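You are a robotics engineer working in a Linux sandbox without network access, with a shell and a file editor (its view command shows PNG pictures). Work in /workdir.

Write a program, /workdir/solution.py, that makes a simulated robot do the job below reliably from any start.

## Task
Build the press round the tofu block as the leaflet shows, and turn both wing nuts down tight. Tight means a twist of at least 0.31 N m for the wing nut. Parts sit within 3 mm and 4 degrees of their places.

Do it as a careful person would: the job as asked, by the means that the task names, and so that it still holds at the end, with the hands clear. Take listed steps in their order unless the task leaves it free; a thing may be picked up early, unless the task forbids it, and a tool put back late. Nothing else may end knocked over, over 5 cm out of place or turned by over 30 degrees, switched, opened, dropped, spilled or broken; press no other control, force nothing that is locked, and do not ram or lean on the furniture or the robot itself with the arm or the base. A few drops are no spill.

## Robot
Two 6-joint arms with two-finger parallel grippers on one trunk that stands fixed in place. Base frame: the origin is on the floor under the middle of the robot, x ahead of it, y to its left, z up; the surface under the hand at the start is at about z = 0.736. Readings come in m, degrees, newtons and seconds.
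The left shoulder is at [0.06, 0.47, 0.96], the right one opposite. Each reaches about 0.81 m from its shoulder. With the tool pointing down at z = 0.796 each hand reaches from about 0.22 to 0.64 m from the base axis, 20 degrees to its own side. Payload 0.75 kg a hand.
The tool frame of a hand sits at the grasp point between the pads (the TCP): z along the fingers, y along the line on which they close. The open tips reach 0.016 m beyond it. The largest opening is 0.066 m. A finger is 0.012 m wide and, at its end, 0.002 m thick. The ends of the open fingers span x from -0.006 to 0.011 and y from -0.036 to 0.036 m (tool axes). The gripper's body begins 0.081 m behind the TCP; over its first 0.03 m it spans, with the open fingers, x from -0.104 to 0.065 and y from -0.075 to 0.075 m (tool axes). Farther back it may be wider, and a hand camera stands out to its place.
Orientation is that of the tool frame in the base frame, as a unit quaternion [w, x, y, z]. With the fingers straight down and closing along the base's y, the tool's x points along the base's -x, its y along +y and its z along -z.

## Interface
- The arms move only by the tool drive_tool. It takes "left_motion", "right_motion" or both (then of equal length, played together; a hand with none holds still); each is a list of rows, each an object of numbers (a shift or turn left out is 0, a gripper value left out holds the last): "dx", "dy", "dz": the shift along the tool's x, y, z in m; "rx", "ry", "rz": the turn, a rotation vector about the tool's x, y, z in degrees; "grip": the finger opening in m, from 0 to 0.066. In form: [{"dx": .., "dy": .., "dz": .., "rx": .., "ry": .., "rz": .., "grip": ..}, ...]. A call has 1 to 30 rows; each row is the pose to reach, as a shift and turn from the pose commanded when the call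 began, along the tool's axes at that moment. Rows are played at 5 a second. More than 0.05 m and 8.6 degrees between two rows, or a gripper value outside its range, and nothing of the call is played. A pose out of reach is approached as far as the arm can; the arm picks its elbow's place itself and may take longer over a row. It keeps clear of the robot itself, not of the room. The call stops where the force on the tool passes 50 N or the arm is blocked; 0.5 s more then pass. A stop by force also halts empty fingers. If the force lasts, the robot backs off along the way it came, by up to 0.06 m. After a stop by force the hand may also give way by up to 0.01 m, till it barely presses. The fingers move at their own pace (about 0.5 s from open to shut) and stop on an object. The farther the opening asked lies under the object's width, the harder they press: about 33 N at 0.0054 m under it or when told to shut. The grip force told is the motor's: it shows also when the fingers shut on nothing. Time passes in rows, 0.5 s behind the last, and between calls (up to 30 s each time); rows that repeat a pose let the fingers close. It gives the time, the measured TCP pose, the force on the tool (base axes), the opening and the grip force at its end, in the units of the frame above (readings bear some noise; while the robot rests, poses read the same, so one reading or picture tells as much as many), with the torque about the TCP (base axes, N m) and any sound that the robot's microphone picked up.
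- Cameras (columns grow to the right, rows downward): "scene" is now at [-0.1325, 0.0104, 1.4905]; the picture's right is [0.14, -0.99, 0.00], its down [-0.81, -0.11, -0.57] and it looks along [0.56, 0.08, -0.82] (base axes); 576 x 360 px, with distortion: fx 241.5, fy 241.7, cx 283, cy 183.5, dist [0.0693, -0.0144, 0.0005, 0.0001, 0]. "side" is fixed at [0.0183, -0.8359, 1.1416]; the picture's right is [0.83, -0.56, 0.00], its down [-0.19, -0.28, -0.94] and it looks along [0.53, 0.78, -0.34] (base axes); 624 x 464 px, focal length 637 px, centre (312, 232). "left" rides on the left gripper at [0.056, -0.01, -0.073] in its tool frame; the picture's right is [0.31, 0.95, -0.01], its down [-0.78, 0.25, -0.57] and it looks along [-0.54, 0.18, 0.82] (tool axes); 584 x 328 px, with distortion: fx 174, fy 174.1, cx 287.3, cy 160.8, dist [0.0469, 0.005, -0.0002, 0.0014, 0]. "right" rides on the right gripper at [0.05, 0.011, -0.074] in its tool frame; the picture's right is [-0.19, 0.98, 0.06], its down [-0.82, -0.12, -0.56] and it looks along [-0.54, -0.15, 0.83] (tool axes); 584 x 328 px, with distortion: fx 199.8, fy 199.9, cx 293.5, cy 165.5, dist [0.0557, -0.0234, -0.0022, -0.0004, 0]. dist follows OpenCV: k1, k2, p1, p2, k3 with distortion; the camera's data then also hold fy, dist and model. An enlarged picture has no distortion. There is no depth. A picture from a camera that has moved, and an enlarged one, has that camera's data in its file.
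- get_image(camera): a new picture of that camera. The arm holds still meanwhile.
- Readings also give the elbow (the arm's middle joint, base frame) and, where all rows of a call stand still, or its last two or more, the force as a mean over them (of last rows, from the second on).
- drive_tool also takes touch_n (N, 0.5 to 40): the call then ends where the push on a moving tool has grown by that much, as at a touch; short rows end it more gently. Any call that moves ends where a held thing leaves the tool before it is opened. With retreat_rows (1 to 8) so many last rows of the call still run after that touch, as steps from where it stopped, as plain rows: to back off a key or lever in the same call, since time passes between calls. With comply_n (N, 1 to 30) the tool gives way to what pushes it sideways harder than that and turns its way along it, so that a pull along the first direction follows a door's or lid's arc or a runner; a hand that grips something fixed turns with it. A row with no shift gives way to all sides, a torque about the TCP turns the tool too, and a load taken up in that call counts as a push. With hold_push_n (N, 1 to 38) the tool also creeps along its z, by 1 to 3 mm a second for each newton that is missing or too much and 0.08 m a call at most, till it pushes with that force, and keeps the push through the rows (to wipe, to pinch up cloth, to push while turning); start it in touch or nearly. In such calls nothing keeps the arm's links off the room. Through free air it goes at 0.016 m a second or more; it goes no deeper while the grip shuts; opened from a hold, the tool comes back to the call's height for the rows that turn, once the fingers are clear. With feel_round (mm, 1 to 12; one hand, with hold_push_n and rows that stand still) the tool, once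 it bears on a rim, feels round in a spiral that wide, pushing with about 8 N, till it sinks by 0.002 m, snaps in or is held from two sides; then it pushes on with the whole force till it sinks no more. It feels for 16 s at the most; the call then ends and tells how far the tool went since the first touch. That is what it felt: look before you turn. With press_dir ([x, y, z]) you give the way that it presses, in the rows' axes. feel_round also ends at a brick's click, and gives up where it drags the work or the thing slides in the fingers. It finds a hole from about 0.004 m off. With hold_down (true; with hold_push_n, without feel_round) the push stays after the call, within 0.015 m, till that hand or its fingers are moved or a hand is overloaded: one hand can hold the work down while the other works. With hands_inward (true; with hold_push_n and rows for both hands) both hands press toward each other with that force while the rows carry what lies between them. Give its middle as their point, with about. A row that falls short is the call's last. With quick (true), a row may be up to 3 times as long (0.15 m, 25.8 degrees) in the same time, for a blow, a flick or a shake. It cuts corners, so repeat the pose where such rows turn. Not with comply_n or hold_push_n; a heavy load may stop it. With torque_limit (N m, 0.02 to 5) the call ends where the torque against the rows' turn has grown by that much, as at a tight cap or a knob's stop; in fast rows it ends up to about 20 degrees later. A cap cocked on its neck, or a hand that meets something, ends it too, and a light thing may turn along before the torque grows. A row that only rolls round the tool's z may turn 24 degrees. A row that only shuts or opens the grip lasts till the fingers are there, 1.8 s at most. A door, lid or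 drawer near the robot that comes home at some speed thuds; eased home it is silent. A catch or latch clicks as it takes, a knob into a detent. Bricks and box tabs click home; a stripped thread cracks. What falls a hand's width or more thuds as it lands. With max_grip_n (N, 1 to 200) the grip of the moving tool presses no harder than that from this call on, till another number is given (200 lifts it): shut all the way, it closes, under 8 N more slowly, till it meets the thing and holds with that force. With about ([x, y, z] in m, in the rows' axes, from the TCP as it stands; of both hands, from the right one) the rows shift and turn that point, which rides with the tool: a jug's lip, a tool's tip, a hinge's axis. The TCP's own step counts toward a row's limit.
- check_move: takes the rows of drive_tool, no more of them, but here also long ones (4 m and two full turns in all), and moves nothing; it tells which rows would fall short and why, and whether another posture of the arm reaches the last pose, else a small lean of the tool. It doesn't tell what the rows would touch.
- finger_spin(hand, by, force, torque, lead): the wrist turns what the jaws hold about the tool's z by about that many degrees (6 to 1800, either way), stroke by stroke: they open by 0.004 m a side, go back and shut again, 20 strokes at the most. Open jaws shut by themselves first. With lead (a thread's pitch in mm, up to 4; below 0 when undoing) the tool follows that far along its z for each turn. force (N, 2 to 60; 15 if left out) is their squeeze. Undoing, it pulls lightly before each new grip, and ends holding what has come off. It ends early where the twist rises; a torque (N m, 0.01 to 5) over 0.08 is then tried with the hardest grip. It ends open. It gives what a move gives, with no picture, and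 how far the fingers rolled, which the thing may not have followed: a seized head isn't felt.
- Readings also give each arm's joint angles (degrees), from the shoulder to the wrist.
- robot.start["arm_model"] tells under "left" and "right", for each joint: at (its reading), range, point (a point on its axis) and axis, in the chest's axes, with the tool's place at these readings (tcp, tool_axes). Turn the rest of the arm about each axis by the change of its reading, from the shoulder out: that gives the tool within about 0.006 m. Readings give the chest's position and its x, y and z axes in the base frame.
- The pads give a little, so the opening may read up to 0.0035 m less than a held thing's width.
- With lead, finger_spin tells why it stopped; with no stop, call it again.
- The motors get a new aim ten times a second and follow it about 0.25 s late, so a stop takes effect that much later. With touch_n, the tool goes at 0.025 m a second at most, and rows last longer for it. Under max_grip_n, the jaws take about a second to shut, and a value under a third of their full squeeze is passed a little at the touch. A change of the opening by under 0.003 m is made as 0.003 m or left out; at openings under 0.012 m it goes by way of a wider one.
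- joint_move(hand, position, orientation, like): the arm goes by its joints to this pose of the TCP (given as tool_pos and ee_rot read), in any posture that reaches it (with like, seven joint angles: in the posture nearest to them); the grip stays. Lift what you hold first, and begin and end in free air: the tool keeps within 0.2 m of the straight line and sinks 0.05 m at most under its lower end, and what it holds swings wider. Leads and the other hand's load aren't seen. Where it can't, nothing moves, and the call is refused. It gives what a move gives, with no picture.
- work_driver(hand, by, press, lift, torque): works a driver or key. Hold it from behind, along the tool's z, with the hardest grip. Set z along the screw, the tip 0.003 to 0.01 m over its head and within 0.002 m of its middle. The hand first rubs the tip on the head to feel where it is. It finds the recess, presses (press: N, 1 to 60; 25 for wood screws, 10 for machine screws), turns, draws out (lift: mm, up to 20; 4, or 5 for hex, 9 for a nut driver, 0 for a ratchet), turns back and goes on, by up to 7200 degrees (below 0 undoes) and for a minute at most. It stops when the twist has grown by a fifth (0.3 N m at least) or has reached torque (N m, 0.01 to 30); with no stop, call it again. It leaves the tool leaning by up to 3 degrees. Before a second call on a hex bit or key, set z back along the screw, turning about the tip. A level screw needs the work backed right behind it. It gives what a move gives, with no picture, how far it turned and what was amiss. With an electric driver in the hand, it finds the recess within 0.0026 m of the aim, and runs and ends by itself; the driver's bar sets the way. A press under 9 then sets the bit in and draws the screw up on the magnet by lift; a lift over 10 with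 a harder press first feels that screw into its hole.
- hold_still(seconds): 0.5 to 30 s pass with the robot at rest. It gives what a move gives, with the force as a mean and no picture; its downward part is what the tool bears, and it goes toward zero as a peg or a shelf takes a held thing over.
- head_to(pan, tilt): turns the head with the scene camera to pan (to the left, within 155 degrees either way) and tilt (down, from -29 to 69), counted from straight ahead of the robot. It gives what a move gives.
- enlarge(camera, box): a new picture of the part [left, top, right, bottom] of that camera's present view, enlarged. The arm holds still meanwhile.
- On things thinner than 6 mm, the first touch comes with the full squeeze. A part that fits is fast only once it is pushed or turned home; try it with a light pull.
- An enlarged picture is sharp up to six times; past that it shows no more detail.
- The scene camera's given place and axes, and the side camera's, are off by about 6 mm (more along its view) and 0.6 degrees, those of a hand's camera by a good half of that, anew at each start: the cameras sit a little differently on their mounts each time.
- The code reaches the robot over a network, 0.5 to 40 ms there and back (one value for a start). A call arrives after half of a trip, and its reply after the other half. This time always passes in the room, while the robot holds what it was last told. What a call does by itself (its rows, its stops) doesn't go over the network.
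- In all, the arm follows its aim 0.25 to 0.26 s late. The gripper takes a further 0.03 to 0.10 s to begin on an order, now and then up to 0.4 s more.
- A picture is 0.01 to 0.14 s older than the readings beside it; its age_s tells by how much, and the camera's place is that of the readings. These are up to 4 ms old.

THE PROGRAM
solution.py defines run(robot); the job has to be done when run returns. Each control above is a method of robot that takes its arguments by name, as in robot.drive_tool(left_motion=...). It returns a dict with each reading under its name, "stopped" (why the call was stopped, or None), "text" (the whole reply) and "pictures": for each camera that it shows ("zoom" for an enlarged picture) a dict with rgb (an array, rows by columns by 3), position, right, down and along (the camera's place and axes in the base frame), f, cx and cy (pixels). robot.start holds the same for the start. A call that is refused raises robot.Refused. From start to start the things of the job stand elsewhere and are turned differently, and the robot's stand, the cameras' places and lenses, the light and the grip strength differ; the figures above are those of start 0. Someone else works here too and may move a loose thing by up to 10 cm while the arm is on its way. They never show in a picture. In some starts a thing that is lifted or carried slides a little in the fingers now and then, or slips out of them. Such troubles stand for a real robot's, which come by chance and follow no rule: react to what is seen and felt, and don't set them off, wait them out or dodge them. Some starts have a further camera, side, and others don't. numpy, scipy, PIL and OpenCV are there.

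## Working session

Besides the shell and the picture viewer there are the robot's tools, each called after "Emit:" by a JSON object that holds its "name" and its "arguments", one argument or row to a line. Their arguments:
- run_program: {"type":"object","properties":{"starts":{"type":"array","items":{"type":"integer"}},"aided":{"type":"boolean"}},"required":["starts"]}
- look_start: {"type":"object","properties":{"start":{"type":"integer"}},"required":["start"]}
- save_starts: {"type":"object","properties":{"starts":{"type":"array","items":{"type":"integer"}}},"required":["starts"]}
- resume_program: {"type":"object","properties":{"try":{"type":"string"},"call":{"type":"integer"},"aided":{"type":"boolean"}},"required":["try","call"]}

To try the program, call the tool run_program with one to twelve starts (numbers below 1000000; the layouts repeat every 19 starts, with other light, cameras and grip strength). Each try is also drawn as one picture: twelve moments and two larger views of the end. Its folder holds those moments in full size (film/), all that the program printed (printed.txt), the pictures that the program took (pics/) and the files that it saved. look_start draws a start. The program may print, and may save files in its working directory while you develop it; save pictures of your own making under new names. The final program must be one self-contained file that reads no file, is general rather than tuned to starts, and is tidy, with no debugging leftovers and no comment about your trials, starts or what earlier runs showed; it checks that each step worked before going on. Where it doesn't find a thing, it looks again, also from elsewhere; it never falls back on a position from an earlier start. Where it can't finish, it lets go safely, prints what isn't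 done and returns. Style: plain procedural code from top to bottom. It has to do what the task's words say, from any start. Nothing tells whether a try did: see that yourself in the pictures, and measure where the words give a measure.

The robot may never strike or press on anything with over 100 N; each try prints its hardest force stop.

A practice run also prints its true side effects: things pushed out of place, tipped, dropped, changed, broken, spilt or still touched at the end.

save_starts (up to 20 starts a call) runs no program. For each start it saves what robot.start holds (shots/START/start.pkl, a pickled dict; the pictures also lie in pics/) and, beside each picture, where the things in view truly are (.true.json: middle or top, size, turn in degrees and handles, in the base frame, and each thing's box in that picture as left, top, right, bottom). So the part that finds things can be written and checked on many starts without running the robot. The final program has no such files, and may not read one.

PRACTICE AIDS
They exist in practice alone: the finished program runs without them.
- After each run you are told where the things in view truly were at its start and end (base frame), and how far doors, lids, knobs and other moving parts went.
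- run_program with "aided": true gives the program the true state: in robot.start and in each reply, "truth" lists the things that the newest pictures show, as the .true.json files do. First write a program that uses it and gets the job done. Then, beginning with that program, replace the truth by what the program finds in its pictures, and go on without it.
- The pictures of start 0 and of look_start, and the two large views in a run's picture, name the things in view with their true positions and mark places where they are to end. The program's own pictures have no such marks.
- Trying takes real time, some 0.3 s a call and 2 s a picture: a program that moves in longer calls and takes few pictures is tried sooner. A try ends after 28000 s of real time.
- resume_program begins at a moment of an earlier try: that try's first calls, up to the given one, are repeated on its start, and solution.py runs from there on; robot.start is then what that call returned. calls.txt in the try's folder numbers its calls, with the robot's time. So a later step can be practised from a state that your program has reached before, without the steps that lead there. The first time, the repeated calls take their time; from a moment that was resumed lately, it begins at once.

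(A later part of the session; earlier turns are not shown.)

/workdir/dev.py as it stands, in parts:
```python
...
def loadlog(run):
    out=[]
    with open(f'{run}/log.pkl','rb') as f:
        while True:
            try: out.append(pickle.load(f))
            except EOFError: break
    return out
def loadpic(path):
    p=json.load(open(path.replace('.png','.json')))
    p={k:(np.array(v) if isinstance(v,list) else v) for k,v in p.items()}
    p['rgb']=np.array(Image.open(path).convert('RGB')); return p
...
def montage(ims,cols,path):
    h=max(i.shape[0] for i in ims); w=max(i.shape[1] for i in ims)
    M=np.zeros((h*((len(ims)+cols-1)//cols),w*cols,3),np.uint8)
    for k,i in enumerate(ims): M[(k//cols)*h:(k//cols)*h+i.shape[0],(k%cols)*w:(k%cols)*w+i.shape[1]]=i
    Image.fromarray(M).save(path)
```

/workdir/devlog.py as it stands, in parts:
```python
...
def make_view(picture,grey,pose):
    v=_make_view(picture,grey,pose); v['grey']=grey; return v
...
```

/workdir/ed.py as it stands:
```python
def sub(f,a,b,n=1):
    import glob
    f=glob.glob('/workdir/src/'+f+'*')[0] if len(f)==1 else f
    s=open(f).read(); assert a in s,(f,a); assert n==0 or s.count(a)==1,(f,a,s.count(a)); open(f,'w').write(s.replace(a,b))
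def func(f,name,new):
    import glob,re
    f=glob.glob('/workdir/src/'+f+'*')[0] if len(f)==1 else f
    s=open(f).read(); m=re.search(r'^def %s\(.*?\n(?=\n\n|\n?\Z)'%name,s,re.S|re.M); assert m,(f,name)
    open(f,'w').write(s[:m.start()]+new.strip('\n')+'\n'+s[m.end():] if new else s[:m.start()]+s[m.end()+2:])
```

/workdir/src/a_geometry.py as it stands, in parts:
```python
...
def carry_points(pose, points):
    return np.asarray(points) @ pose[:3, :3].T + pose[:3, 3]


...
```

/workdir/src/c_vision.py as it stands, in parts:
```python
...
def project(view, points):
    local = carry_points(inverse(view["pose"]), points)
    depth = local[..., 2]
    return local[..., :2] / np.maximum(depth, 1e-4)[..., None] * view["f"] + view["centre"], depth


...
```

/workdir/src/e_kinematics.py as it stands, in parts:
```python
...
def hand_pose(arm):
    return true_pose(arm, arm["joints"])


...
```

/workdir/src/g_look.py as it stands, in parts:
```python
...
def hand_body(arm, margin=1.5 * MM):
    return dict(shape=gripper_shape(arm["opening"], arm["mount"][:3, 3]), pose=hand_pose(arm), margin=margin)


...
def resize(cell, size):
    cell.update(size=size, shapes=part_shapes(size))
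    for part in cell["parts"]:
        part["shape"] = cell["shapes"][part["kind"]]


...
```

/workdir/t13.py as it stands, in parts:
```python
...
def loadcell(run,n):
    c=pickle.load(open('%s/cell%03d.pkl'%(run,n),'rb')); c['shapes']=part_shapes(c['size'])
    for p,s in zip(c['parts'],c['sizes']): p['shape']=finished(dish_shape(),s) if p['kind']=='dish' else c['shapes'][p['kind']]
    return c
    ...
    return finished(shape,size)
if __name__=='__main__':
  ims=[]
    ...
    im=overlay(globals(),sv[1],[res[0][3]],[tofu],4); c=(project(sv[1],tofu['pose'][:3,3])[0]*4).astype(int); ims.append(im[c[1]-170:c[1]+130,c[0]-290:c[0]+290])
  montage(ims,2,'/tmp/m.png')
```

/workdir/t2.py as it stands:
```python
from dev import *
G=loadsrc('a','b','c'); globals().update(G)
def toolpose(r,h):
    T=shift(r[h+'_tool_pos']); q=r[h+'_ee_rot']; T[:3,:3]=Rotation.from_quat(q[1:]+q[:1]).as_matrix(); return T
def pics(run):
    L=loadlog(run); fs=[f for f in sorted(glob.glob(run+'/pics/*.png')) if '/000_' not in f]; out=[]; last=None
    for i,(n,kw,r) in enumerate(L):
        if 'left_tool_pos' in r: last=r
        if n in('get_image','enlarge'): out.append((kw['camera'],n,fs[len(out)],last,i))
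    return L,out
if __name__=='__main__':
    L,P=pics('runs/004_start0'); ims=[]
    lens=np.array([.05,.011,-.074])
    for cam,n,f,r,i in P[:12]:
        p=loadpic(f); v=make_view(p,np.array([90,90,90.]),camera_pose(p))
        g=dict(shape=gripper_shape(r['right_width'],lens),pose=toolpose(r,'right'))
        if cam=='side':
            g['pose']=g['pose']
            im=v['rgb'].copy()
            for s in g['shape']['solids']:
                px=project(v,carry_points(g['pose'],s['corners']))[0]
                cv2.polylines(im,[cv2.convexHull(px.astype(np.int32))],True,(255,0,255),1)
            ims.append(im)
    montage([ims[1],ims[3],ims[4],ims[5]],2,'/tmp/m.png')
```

Emit:
{"name": "run_program", "arguments": {
  "starts": [0,2,3,6],
  "aided": true
}}

```text
start 0: the program crashed; ended at 206 s after 92 calls; force stops 0; side effects: the hand isn't clear of tp tofu; picture: runs/020_start0/film.png
truly, at the start (base frame, m): press base middle [0.459, -0.061, 0.808], turned -88.0 degrees; tofu block middle [0.627, -0.06, 0.761], turned 99.0 degrees; narrow side board middle [0.411, 0.181, 0.747], turned -97.0 degrees; narrow side board middle [0.48, 0.214, 0.747], turned -110.0 degrees; wide end board middle [0.433, -0.247, 0.757], turned 7.0 degrees; wide end board middle [0.39, -0.29, 0.757], turned -25.0 degrees; wide side board middle [0.57, 0.168, 0.757], turned -94.0 degrees; wide side board middle [0.616, 0.169, 0.757], turned -90.0 degrees; narrow end board middle [0.426, -0.342, 0.747], turned 5.0 degrees; narrow end board middle [0.474, -0.399, 0.747], turned -6.0 degrees; pressing plate middle [0.624, -0.236, 0.754], turned -63.0 degrees; cross bar middle [0.69, 0.232, 0.746], turned -107.0 degrees; press collar middle [0.517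, 0.362, 0.742], turned -59.0 degrees; press collar middle [0.544, 0.313, 0.742], turned -84.0 degrees; wing nut middle [0.487, -0.465, 0.747], turned -88.0 degrees; wing nut middle [0.627, -0.422, 0.747], turned -55.0 degrees
truly, at the end (base frame, m): press base middle [0.352, -0.043, 0.808], turned -90.0 degrees; tofu block middle [0.352, -0.045, 0.784], turned 91.0 degrees; narrow side board middle [0.411, 0.181, 0.747], turned -97.0 degrees; narrow side board middle [0.48, 0.214, 0.747], turned -110.0 degrees; wide end board middle [0.433, -0.247, 0.757], turned 7.0 degrees; wide end board middle [0.39, -0.29, 0.757], turned -25.0 degrees; wide side board middle [0.57, 0.168, 0.757], turned -94.0 degrees; wide side board middle [0.616, 0.169, 0.757], turned -90.0 degrees; narrow end board middle [0.426, -0.342, 0.747], turned 5.0 degrees; narrow end board middle [0.474, -0.399, 0.747], turned -6.0 degrees; pressing plate middle [0.624, -0.236, 0.754], turned -63.0 degrees; cross bar middle [0.69, 0.232, 0.746], turned -107.0 degrees; press collar middle [0.517, 0.362, 0.742], turned -59.0 degrees; press collar middle [0.544, 0.313, 0.742], turned -84.0 degrees; wing nut middle [0.487, -0.465, 0.747], turned -88.0 degrees; wing nut middle [0.627, -0.422, 0.747], turned -55.0 degrees
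Traceback (most recent call last):
  File "solution.py", line 1808, in run
    t0=time.time(); build_in(cell,kind); park(cell); print('   took %.0f'%(time.time()-t0)); save(cell)
                    ~~~~~~~~^^^^^^^^^^^
  File "solution.py", line 1735, in build_in
    put_in(cell, plan["arm"], plan["grip"])
    ~~~~~~^^^^^^^^^^^^^^^^^^^^^^^^^^^^^^^^^
  File "solution.py", line 1713, in put_in
    if lower_into(cell, arm, bring_over(cell, arm, aim, stops[1:]), 5.5 * MM):
                             ~~~~~~~~~~^^^^^^^^^^^^^^^^^^^^^^^^^^^
  File "solution.py", line 1681, in bring_over
    look_at_load(cell, arm)
    ~~~~~~~~~~~~^^^^^^^^^^^
  File "solution.py", line 1450, in look_at_load
    raise Failed(f"the {part['kind']} is not seen in the fingers")
<run_path>.Failed: the tofu is not seen in the fingers

start 2: the program crashed; ended at 154 s after 58 calls; force stops 0; side effects: the hand isn't clear of tp tofu; picture: runs/020_start2/film.png
truly, at the start (base frame, m): press base middle [0.456, -0.023, 0.799], turned -90.0 degrees; tofu block middle [0.61, -0.089, 0.756], turned 83.0 degrees; narrow side board middle [0.397, 0.241, 0.743], turned -80.0 degrees; narrow side board middle [0.499, 0.255, 0.743], turned -100.0 degrees; wide end board middle [0.379, -0.238, 0.752], turned -19.0 degrees; wide end board middle [0.491, -0.262, 0.752], turned 12.0 degrees; wide side board middle [0.57, 0.228, 0.752], turned -77.0 degrees; wide side board middle [0.633, 0.193, 0.752], turned -93.0 degrees; narrow end board middle [0.497, -0.348, 0.743], turned -9.0 degrees; narrow end board middle [0.37, -0.39, 0.743], turned 21.0 degrees; pressing plate middle [0.618, -0.271, 0.749], turned -92.0 degrees; cross bar middle [0.667, 0.14, 0.742], turned -96.0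 degrees; press collar middle [0.486, 0.398, 0.738], turned -73.0 degrees; press collar middle [0.675, 0.36, 0.738], turned -86.0 degrees; wing nut middle [0.47, -0.447, 0.743], turned -65.0 degrees; wing nut middle [0.753, -0.348, 0.743], turned -31.0 degrees
truly, at the end (base frame, m): press base middle [0.349, -0.035, 0.799], turned -90.0 degrees; tofu block middle [0.61, -0.089, 0.756], turned 83.0 degrees; narrow side board middle [0.397, 0.241, 0.743], turned -80.0 degrees; narrow side board middle [0.499, 0.255, 0.743], turned -100.0 degrees; wide end board middle [0.379, -0.238, 0.752], turned -19.0 degrees; wide end board middle [0.491, -0.262, 0.752], turned 12.0 degrees; wide side board middle [0.57, 0.228, 0.752], turned -77.0 degrees; wide side board middle [0.633, 0.193, 0.752], turned -93.0 degrees; narrow end board middle [0.497, -0.348, 0.743], turned -9.0 degrees; narrow end board middle [0.37, -0.39, 0.743], turned 21.0 degrees; pressing plate middle [0.618, -0.271, 0.749], turned -92.0 degrees; cross bar middle [0.667, 0.14, 0.742], turned -96.0 degrees; press collar middle [0.486, 0.398, 0.738], turned -73.0 degrees; press collar middle [0.675, 0.36, 0.738], turned -86.0 degrees; wing nut middle [0.47, -0.447, 0.743], turned -65.0 degrees; wing nut middle [0.753, -0.348, 0.743], turned -31.0 degrees
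Traceback (most recent call last):
  File "solution.py", line 1808, in run
    t0=time.time(); build_in(cell,kind); park(cell); print('   took %.0f'%(time.time()-t0)); save(cell)
                    ~~~~~~~~^^^^^^^^^^^
  File "solution.py", line 1734, in build_in
    pick_up(cell, plan["arm"], plan["part"], plan["grip"])
    ~~~~~~~^^^^^^^^^^^^^^^^^^^^^^^^^^^^^^^^^^^^^^^^^^^^^^^
  File "solution.py", line 1482, in pick_up
    take_hold(cell, arm, part, grip, grip_force(part))
    ~~~~~~~~~^^^^^^^^^^^^^^^^^^^^^^^^^^^^^^^^^^^^^^^^^
  File "solution.py", line 1473, in take_hold
    raise Failed(f"the fingers did not get round the {part['kind']}")
<run_path>.Failed: the fingers did not get round the tofu

start 3: the program crashed; ended at 241 s after 112 calls; force stops 0; side effects: tp low side is still touched; picture: runs/020_start3/film.png
truly, at the start (base frame, m): press base middle [0.497, 0.027, 0.818], turned -94.0 degrees; tofu block middle [0.661, 0.044, 0.772], turned -98.0 degrees; narrow side board middle [0.38, 0.29, 0.758], turned -133.0 degrees; narrow side board middle [0.496, 0.261, 0.758], turned -65.0 degrees; wide end board middle [0.472, -0.18, 0.768], turned 16.0 degrees; wide end board middle [0.542, -0.22, 0.768], turned 3.0 degrees; wide side board middle [0.551, 0.288, 0.768], turned -78.0 degrees; wide side board middle [0.598, 0.251, 0.768], turned -86.0 degrees; narrow end board middle [0.521, -0.27, 0.758], turned 18.0 degrees; narrow end board middle [0.445, -0.324, 0.758], turned -7.0 degrees; pressing plate middle [0.708, -0.195, 0.765], turned -100.0 degrees; cross bar middle [0.687, 0.328, 0.757], turned -98.0 degrees; press collar middle [0.531, 0.491, 0.753], turned -78.0 degrees; press collar middle [0.447, 0.453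, 0.753], turned -108.0 degrees; wing nut middle [0.562, -0.353, 0.758], turned -30.0 degrees; wing nut middle [0.69, -0.345, 0.758], turned -39.0 degrees
truly, at the end (base frame, m): press base middle [0.353, -0.031, 0.818], turned -89.0 degrees; tofu block middle [0.353, -0.032, 0.795], turned -89.0 degrees; narrow side board middle [0.38, 0.29, 0.758], turned -133.0 degrees; narrow side board middle [0.496, 0.26, 0.792], turned -66.0 degrees; wide end board middle [0.472, -0.18, 0.768], turned 16.0 degrees; wide end board middle [0.542, -0.22, 0.768], turned 3.0 degrees; wide side board middle [0.551, 0.288, 0.768], turned -78.0 degrees; wide side board middle [0.598, 0.251, 0.768], turned -86.0 degrees; narrow end board middle [0.521, -0.27, 0.758], turned 18.0 degrees; narrow end board middle [0.445, -0.324, 0.758], turned -7.0 degrees; pressing plate middle [0.708, -0.195, 0.765], turned -100.0 degrees; cross bar middle [0.687, 0.328, 0.757], turned -98.0 degrees; press collar middle [0.531, 0.491, 0.753], turned -78.0 degrees; press collar middle [0.447, 0.453, 0.753], turned -108.0 degrees; wing nut middle [0.562, -0.353, 0.758], turned -30.0 degrees; wing nut middle [0.69, -0.345, 0.758], turned -39.0 degrees
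Traceback (most recent call last):
  File "solution.py", line 1808, in run
    t0=time.time(); build_in(cell,kind); park(cell); print('   took %.0f'%(time.time()-t0)); save(cell)
                    ~~~~~~~~^^^^^^^^^^^
  File "solution.py", line 1735, in build_in
    put_in(cell, plan["arm"], plan["grip"])
    ~~~~~~^^^^^^^^^^^^^^^^^^^^^^^^^^^^^^^^^
  File "solution.py", line 1709, in put_in
    aim = best_aim(cell, arm, grip["width"])
  File "solution.py", line 1671, in best_aim
    raise Failed(f"the {part['kind']} sits badly in the fingers")
<run_path>.Failed: the narrow side sits badly in the fingers

start 6: the program crashed; ended at 175 s after 71 calls; force stops 0; side effects: the hand isn't clear of tp tofu; picture: runs/020_start6/film.png
truly, at the start (base frame, m): press base middle [0.492, -0.068, 0.813], turned -80.0 degrees; tofu block middle [0.644, -0.077, 0.768], turned 92.0 degrees; narrow side board middle [0.442, 0.191, 0.754], turned -94.0 degrees; narrow side board middle [0.483, 0.218, 0.754], turned -99.0 degrees; wide end board middle [0.514, -0.218, 0.764], turned 3.0 degrees; wide end board middle [0.474, -0.263, 0.764], turned -23.0 degrees; wide side board middle [0.57, 0.241, 0.764], turned -98.0 degrees; wide side board middle [0.63, 0.201, 0.764], turned -87.0 degrees; narrow end board middle [0.511, -0.34, 0.754], turned -13.0 degrees; narrow end board middle [0.5, -0.404, 0.754], turned -3.0 degrees; pressing plate middle [0.638, -0.274, 0.761], turned -71.0 degrees; cross bar middle [0.699, 0.21, 0.753], turned -80.0 degrees; press collar middle [0.499, 0.366, 0.749], turned -82.0 degrees; press collar middle [0.57, 0.376, 0.749], turned -82.0 degrees; wing nut middle [0.647, -0.468, 0.754], turned -97.0 degrees; wing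 nut middle [0.575, -0.435, 0.754], turned -98.0 degrees
truly, at the end (base frame, m): press base middle [0.351, -0.034, 0.813], turned -91.0 degrees; tofu block middle [0.533, -0.112, 0.773], turned 82.0 degrees; narrow side board middle [0.442, 0.191, 0.754], turned -94.0 degrees; narrow side board middle [0.483, 0.218, 0.754], turned -99.0 degrees; wide end board middle [0.514, -0.218, 0.764], turned 3.0 degrees; wide end board middle [0.474, -0.263, 0.764], turned -23.0 degrees; wide side board middle [0.57, 0.241, 0.764], turned -98.0 degrees; wide side board middle [0.63, 0.201, 0.764], turned -87.0 degrees; narrow end board middle [0.511, -0.34, 0.754], turned -13.0 degrees; narrow end board middle [0.5, -0.404, 0.754], turned -3.0 degrees; pressing plate middle [0.638, -0.274, 0.761], turned -71.0 degrees; cross bar middle [0.699, 0.21, 0.753], turned -80.0 degrees; press collar middle [0.499, 0.366, 0.749], turned -82.0 degrees; press collar middle [0.57, 0.376, 0.749], turned -82.0 degrees; wing nut middle [0.647, -0.468, 0.754], turned -97.0 degrees; wing nut middle [0.575, -0.435, 0.754], turned -98.0 degrees
Traceback (most recent call last):
  File "solution.py", line 1808, in run
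    t0=time.time(); build_in(cell,kind); park(cell); print('   took %.0f'%(time.time()-t0)); save(cell)
                    ~~~~~~~~^^^^^^^^^^^
  File "solution.py", line 1732, in build_in
    stage(cell, plan)
    ~~~~~^^^^^^^^^^^^
  File "solution.py", line 1519, in stage
    look_at_lying(cell, arm, other, 8 * MM, 8 * DEG)
    ~~~~~~~~~~~~~^^^^^^^^^^^^^^^^^^^^^^^^^^^^^^^^^^^
  File "solution.py", line 1458, in look_at_lying
    raise Failed(f"the {part['kind']} is not where it was")
<run_path>.Failed: the tofu is not where it was
```

```bash
cd /workdir && for s in 0 2 3 6; do echo == $s; awk '/PLAN/{p=1} p' runs/020_start$s/out.txt | cut -c1-160 | head -48; done
```

```text
== 0
PLAN dish 3.8 right at [-73.  25.   6.] tilt -0 lean -34 w3 o13 (np.True_, array([-127.,  -12.,    0.,    0.,    0.,  -15.]))
  [57] look dish m 0.97/160 views 0.88 0.94 hand [ 0.1  0.8  0.4  0.  -0.   0.1] moved [ 0.1 -2.6  0.   0.   0.  -0.7]
   pick miss [-0.5 -0.8 -1.4 -0.6 -0.  -0.4] opening 2.4 of 3.0900000000000007
  [66] look tofu m 0.71/138 views 0.81 0.90 hand [-0.1 -0.1 -0.2 -0.2 -0.   0.1] moved [ 6.3 -3.8  0.   0.   0.  -4.7]
  [66] look tofu m 0.71/138 views 0.81 0.90 hand [-0.1 -0.1 -0.2 -0.2 -0.   0.1] moved [ 6.4 -3.8  0.   0.   0.  -4.7]
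  [68] look dish m 0.90/152 views 0.82 0.90 hand [ 0.  -0.1 -0.   0.  -0.   0. ] moved [ 2.5 -1.1  0.   0.   0.  -2. ]
PLAN tofu 0.1 right at [ 0.  0. 12.] tilt 12 lean 0 w52 o66 
  [71] look tofu m 0.89/201 views 0.89 0.93 hand [ 0.4  0.1  0.1 -0.   0.   0.1] moved [ 2.6  7.8  0.   0.   0.  -2.3]
      grip 45.6 4.2
      grip 45.3 4.5
      grip 45.3 4.3
      grip 45.3 3.9
      grip 45.3 4.4
      grip 45.6 4.3
   pick miss [ 0.4  0.3  1.1  0.3 -0.  -0.1] opening 45.6 of 51.56062959449596
  [83] look tofu m 0.11/192 views 0.44 0.80 hand [-0.1  0.1 -0.6 -0.  -0.  -0.1] moved [-0.4  1.2 -0.1  0.3  0.7  2.6]
  [83] look tofu m 0.94/168 views 0.93 0.95 hand [ 0.1 -0.  -0.3 -0.1 -0.  -0. ] moved [  0.7   1.2 -25.4  -1.4  -1.2   0.2]
   aim (0, 0, 26, 0) 0.0
  [86] look tofu m 0.96/152 views 0.94 0.95 hand [ 0.3  0.3 -0.5 -0.1  0.   0. ] moved [ 0.   0.  -0.1  0.   0.6  0. ]
  [87] STOP drive_tool stopped in row 7 (right hand): the held thing left the tool; the commanded pose is now the measured one
      centre [ 1.4  0.9  3.2  0.2 -0.3  0.2] 2.2
      centre [-0.4 -0.9  3.  -0.3  0.3  0.2] 1.5
== 2
PLAN tofu 2.3 right at [ 0.  0. 23.] tilt 24 lean -7 w48 o66 
  [55] look tofu m 1.00/143 views 0.93 0.97 hand [ 0.5 -0.6  0.5 -0.1  0.   0. ] moved [0.  0.3 0.  0.  0.  0.2]
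== 3
PLAN dish 4.0 left at [73. 25.  6.] tilt -0 lean -34 w3 o13 (np.True_, array([-160.5,   32.6,    0. ,    0. ,    0. ,   15. ]))
  [57] look dish m 0.91/118 views 0.92 0.79 hand [ 0.8 -0.6  1.1 -0.1  0.  -0. ] moved [-0.1  0.3  0.   0.   0.   0.2]
   pick miss [-0.5  0.5 -2.4  0.5 -0.1 -0.1] opening 2.2 of 3.0900000000000007
  [67] look tofu m 0.87/165 views 0.92 0.93 hand [-0.3 -0.3  0.3  0.   0.  -0. ] moved [0.3 1.7 0.  0.  0.  0.7]
  [67] look tofu m 0.87/165 views 0.92 0.93 hand [-0.3 -0.3  0.3  0.   0.  -0. ] moved [0.3 1.7 0.  0.  0.  0.7]
  [69] look dish m 0.94/103 views 0.95 0.94 hand [-0.   0.   0.1  0.  -0.   0. ] moved [2.1 0.5 0.  0.  0.  2.1]
PLAN tofu 0.0 left at [ 0.  0. 12.] tilt -12 lean -0 w51 o66 
  [72] look tofu m 0.95/174 views 0.84 0.95 hand [ 0.1 -0.3  0.2  0.   0.   0. ] moved [ 1.2 -1.   0.   0.   0.  -0.4]
      grip 45.3 3.8
      grip 45.3 4.0
      grip 45.3 3.8
      grip 45.3 3.6
      grip 45.3 3.7
      grip 45.3 3.5
   pick miss [-0.7 -0.2 -1.2 -0.1  0.5 -0. ] opening 45.3 of 51.41593978463029
  [84] look tofu m 0.89/236 views 0.77 0.98 hand [ 0.1 -0.3  0.1  0.1 -0.1  0. ] moved [-0.6 -0.3  0.3 -0.   1.1  0.2]
   aim (0, 0, 26, 0) 0.0
  [87] look tofu m 0.84/198 views 0.79 0.97 hand [-0.1 -0.1 -0.4  0.2 -0.   0. ] moved [ 0.2 -0.  -0.1 -0.  -0.8  0.1]
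  [87] look tofu m 0.86/199 views 0.79 0.97 hand [-0.2 -0.1 -0.5  0.2 -0.   0. ] moved [ 0.3 -0.  -0.1 -0.  -1.6  0.1]
      centre [-0.3  0.4  1.1 -0.2 -0.3  0. ] 0.3
  [90] look tofu m 0.86/195 views 0.83 0.97 hand [ 0.1  0.  -0.1  0.  -0.  -0. ] moved [ 0.3  0.  -0.2 -0.2 -0.4 -0.1]
  [90] look tofu m 0.87/194 views 0.83 0.97 hand [ 0.1  0.  -0.1  0.  -0.   0. ] moved [ 0.4  0.  -0.2 -0.2 -0.8 -0.1]
      centre [-0.3  1.1 -1.3  0.4 -0.   0.2] 1.4
      centre [ 0.2 -0.1 -1.   0.1 -0.2  0.2] 0.5
      centre [ 0.2 -0.1  2.1  0.1 -0.2  0.2] 0.5
      sink -0.4 [ 0.3 -0.2  0.3  0.1 -0.2  0.2]
  [95] look tofu m 0.80/199 views 0.81 0.97 hand [-0.  -0.1  0.  -0.  -0.  -0. ] moved [-0.  -0.1  0.1  0.3 -0.2  0.1]
  [95] look tofu m 0.80/198 views 0.81 0.97 hand [-0.  -0.1  0.  -0.  -0.  -0. ] moved [ 0.  -0.1  0.1  0.3 -0.3  0.2]
      centre [ 0.2 -0.4  0.4  0.4 -0.5  0.3] 0.7
  [99] look tofu m 0.95/167 views 0.95 0.96 hand [ 0.  -0.4 -0.4  0.1  0.1 -0.1] moved [ 0.  -0.3 -0.3 -0.3  0.2 -0.2]
   PLACED tofu [ 0.5 -0.5  0.1  0.1 -0.3  0.1]
   took 71
   TRUE base [0.353, -0.031, 0.818] -89.0 |tb 0 -1 -23
  checkpoint 102
PLAN narrow side 5.3 left at [80.  0. 11.] tilt 12 lean 0 w12 o38 
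  [105] look narrow side m 0.98/193 views 0.97 0.98 hand [ 0.1 -0.2  0.1 -0.1  0.1 -0. ] moved [-0.1 -0.   0.   0.   0.   0.1]
   pick miss [-0.6  0.7  0.5 -0.3 -0.4 -0.1] opening 11.5 of 12.33982554831127
  [112] look narrow side m 0.98/182 views 0.99 0.97 hand [ 0.2  0.4 -0.3 -0.4  0.1  0. ] moved [ 1.2 -0.7 -0.2 -0.   0.  -0.5]
== 6
PLAN tofu 7.8 right at [-44.   0.  24.] tilt 34 lean -15 w50 o66 (np.True_, array([-129. ,  -36.1,    0. ,    0. ,    0. ,    0. ]))
  [57] look tofu m 0.92/162 views 0.92 0.93 hand [-0.2 -0.5 -0.  -0.  -0.  -0. ] moved [-0.5  0.6  0.   0.   0.   0.1]
      grip 48.599999999999994 3.9
      grip 48.599999999999994 3.2
      grip 48.599999999999994 3.1
      grip 48.599999999999994 3.4
      grip 48.599999999999994 3.1
      grip 48.599999999999994 3.3
   pick miss [ 0.5  0.3  2.1 -0.1 -0.1 -0.3] opening 48.599999999999994 of 49.8369777018217
  [71] look tofu m 0.54/181 views 0.73 0.72 hand [ 0.3 -0.5 -0.5 -0.1  0.1 -0.1] moved [10.7  1.2  0.   0.   0.  -8.4]
  [71] look tofu m 0.55/181 views 0.73 0.72 hand [ 0.3 -0.5 -0.5 -0.1  0.1 -0.1] moved [10.8  1.2  0.   0.   0.  -8.5]
```

```bash
cd /workdir && cat > t17.py <<'E'
from t13 import *
def picat(run,n):
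    L=loadlog(run); fs=sorted(glob.glob(run+'/pics/*_zoom.png')); ns=[r['n'] for nm,k,r in L if nm=='enlarge']
    return loadpic(fs[ns.index(n)]) if len(fs)==len(ns) else None
if __name__=='__main__':
  ims=[]
  for run,n in (('018',164),('018',458),('016',163),('019',905),('018',823),('018',335)):
    run='runs/%s_start0'%run; c=loadcell(run,n); p=picat(run,n); v=make_view(p,c['scene']['grey'],c['scene']['pose'])
    im=cv2.resize((255*(v['rgb']/255.)**.55).astype(np.uint8),None,fx=3,fy=3,interpolation=cv2.INTER_CUBIC)
    arm=min(c['arms'],key=lambda a:hand_pose(a)[2,3]); b=hand_body(arm)
    for s in b['shape']['solids'][:5]:
        P=((project(v,carry_points(b['pose'],s['corners']))[0]+.5)*3).round().astype(int)
        for k in range(0,len(P),4):
            cv2.polylines(im,[P[k:k+4]],True,(255,0,255),1)
            if k: [cv2.line(im,P[k+i],P[k+i-4],(0,255,255),1) for i in range(4)]
    m=(project(v,carry_points(b['pose'],-Z*.03))[0]*3).astype(int); x=np.clip(m[0]-260,0,im.shape[1]-520); y=np.clip(m[1]-260,0,im.shape[0]-520); ims.append(im[y:y+520,x:x+520])
  montage(ims,3,'/tmp/m.png')
E
python3 t17.py && echo ok
```

```text
Traceback (most recent call last):
  File "/workdir/t17.py", line 8, in <module>
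    run='runs/%s_start0'%run; c=loadcell(run,n); p=picat(run,n); v=make_view(p,c['scene']['grey'],c['scene']['pose'])
                                                                   ~~~~~~~~~^^^^^^^^^^^^^^^^^^^^^^^^^^^^^^^^^^^^^^^^^
  File "SRC", line 365, in make_view
TypeError: 'NoneType' object is not subscriptable
```

```bash
cd /workdir && ls runs/018_start0/pics | head -8;  ls runs/018_start0/pics | wc -l; ls runs/018_start0/pics | tail -3; grep -c enlarge runs/018_start0/calls.txt; grep -n "def pics" -A12 t2.py
```

```text
119_zoom.json
119_zoom.png
123_left.json
123_left.png
124_zoom.json
124_zoom.png
131_left.json
131_left.png
446
923_zoom.png
924_zoom.json
924_zoom.png
134
5:def pics(run):
6-    L=loadlog(run); fs=[f for f in sorted(glob.glob(run+'/pics/*.png')) if '/000_' not in f]; out=[]; last=None
7-    for i,(n,kw,r) in enumerate(L):
8-        if 'left_tool_pos' in r: last=r
9-        if n in('get_image','enlarge'): out.append((kw['camera'],n,fs[len(out)],last,i))
10-    return L,out
11-if __name__=='__main__':
12-    L,P=pics('runs/004_start0'); ims=[]
13-    lens=np.array([.05,.011,-.074])
14-    for cam,n,f,r,i in P[:12]:
15-        p=loadpic(f); v=make_view(p,np.array([90,90,90.]),camera_pose(p))
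16-        g=dict(shape=gripper_shape(r['right_width'],lens),pose=toolpose(r,'right'))
17-        if cam=='side':
```

```bash
cd /workdir && python3 - <<'E'
from ed import *
s=open('t17.py').read()
a=s.index('def picat'); b=s.index("if __name__")
s=s[:a]+'''def picat(run,n):
    p=[r['pictures']['zoom'] for nm,k,r in loadlog(run) if r['n']==n][0]; im=cv2.imread(sorted(glob.glob(run+'/look%03d_*.jpg'%n))[-1])
    return dict(p,rgb=cv2.resize(im,None,fx=.5,fy=.5,interpolation=cv2.INTER_AREA)[...,::-1])
'''+s[b:]
open('t17.py','w').write(s)
E
python3 t17.py && echo ok
```

```text
ok
```

View /tmp/m.png

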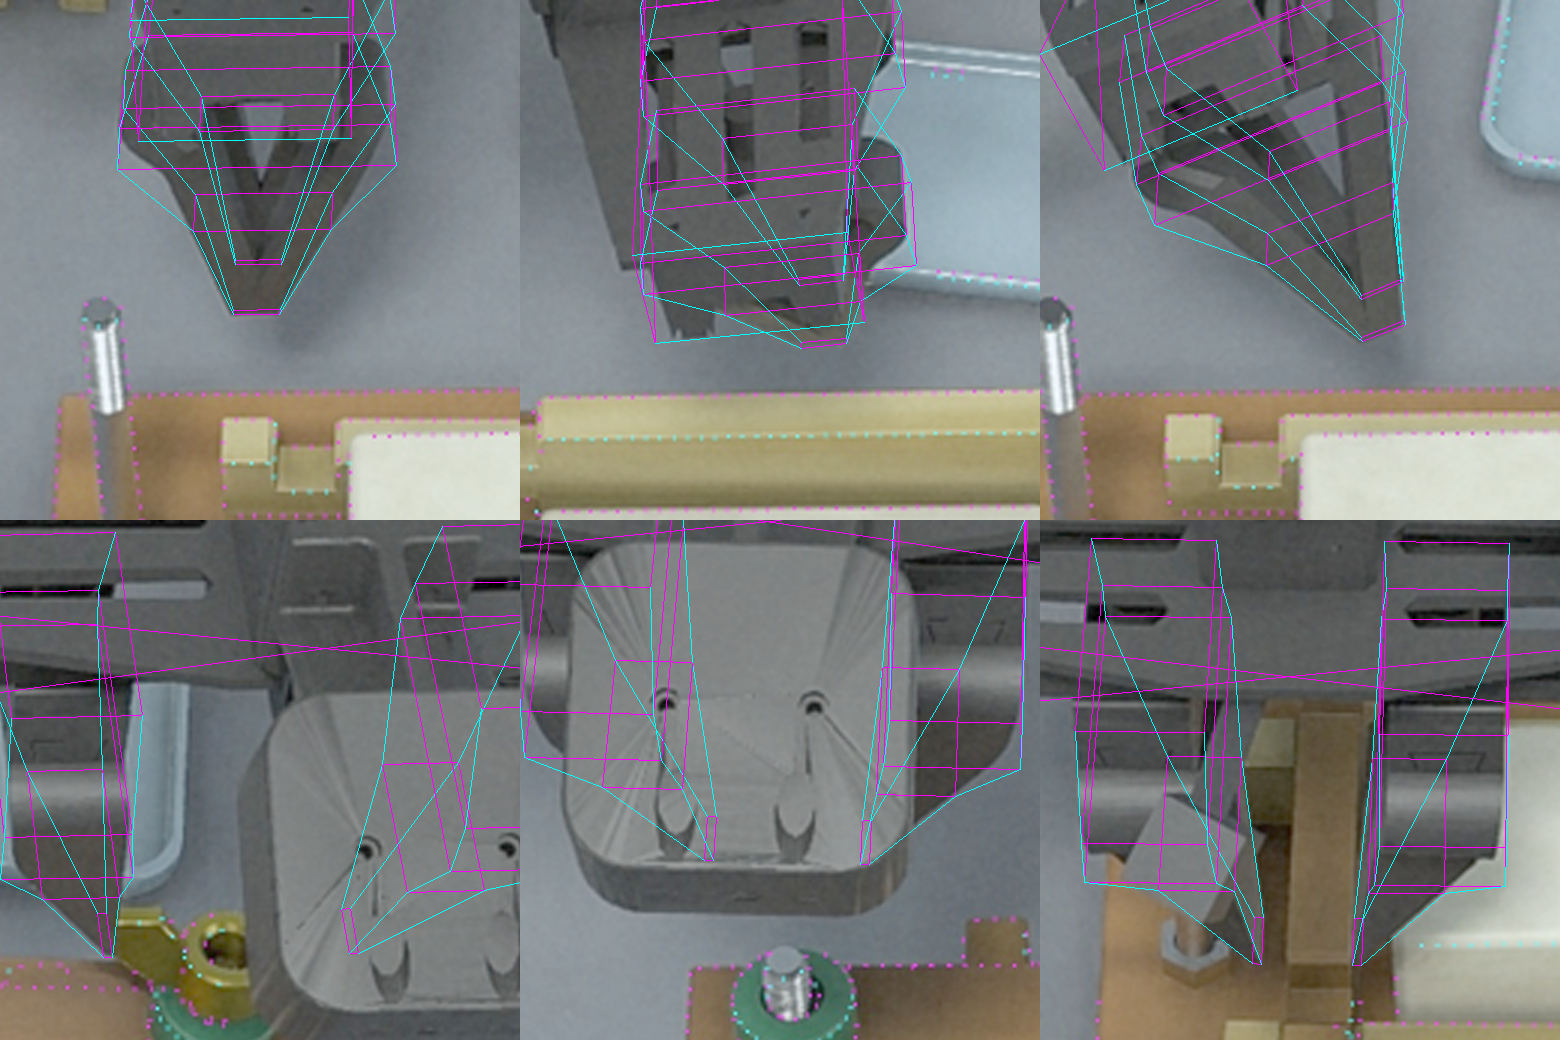

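```bash
cd /workdir && python3 - <<'E'
import cv2,numpy as np
fs=['020_start0/look066_0','020_start0/look066_1','020_start3/look095_0','020_start2/look055_0']
ims=[cv2.resize(cv2.imread('runs/'+f+'.jpg'),(700,400),interpolation=cv2.INTER_AREA) for f in fs]
cv2.imwrite('/tmp/m.png',np.vstack([np.hstack(ims[:2]),np.hstack(ims[2:])]))
E
python3 jl.py 020_start2 right 53 58
```

```text
53 30 dc [ 67.01  85.29 -86.28  16.91 -17.73] dq [ 66.32  85.60 -86.16  16.82 -18.14] c-q [ 0.25 -0.92 -0.32  0.12  0.22  0.53]
56  7 dc [ 0.00  0.69  1.27  0.51 -1.10] dq [-0.01  0.71  1.52  0.60 -1.09] c-q [ 0.26 -0.95 -0.57  0.03  0.21 -0.17]
57  7 dc [-0.00  1.16  0.00  0.40 -1.81] dq [ 0.01  0.86 -0.23  0.20 -1.37] c-q [ 0.24 -0.66 -0.33  0.22 -0.23 -0.23]
58  7 dc [-0.00  1.05  0.00  0.12 -0.64] dq [ 0.02  1.19  0.35  0.10 -0.63] c-q [ 0.22 -0.80 -0.68  0.24 -0.24 -0.12]
```

View /tmp/m.png

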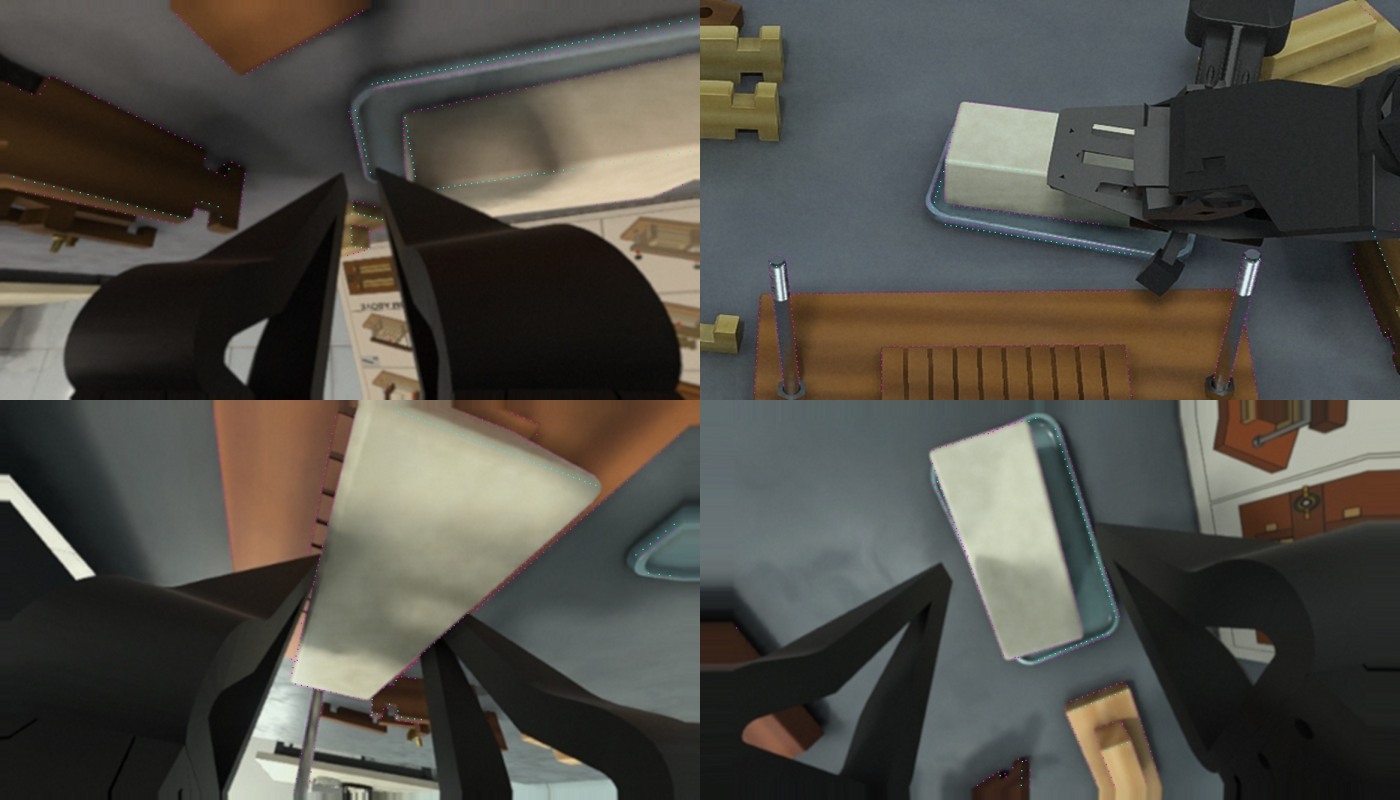

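```bash
cd /workdir; ls; wc -l src/*.py devlog.py
```

```text
ba.py
build.py
dev.py
devlog.py
ed.py
jd.py
jl.py
m.py
mont.py
pics
runs
shots
sim.py
solution.py
src
start0
t1.py
t10.py
t11.py
t12.py
t13.py
t14.py
t15.py
t16.py
t17.py
t2.py
t3.py
t4.py
t5.py
t6.py
t7.py
t8.py
t9.py
   94 src/a_geometry.py
  230 src/b_shapes.py
  287 src/c_vision.py
   74 src/d_search.py
  100 src/e_kinematics.py
  196 src/f_motion.py
  244 src/g_look.py
  210 src/h_plan.py
   86 src/i_steps.py
   56 src/j_base.py
  161 src/k_build.py
   64 devlog.py
 1802 total
```

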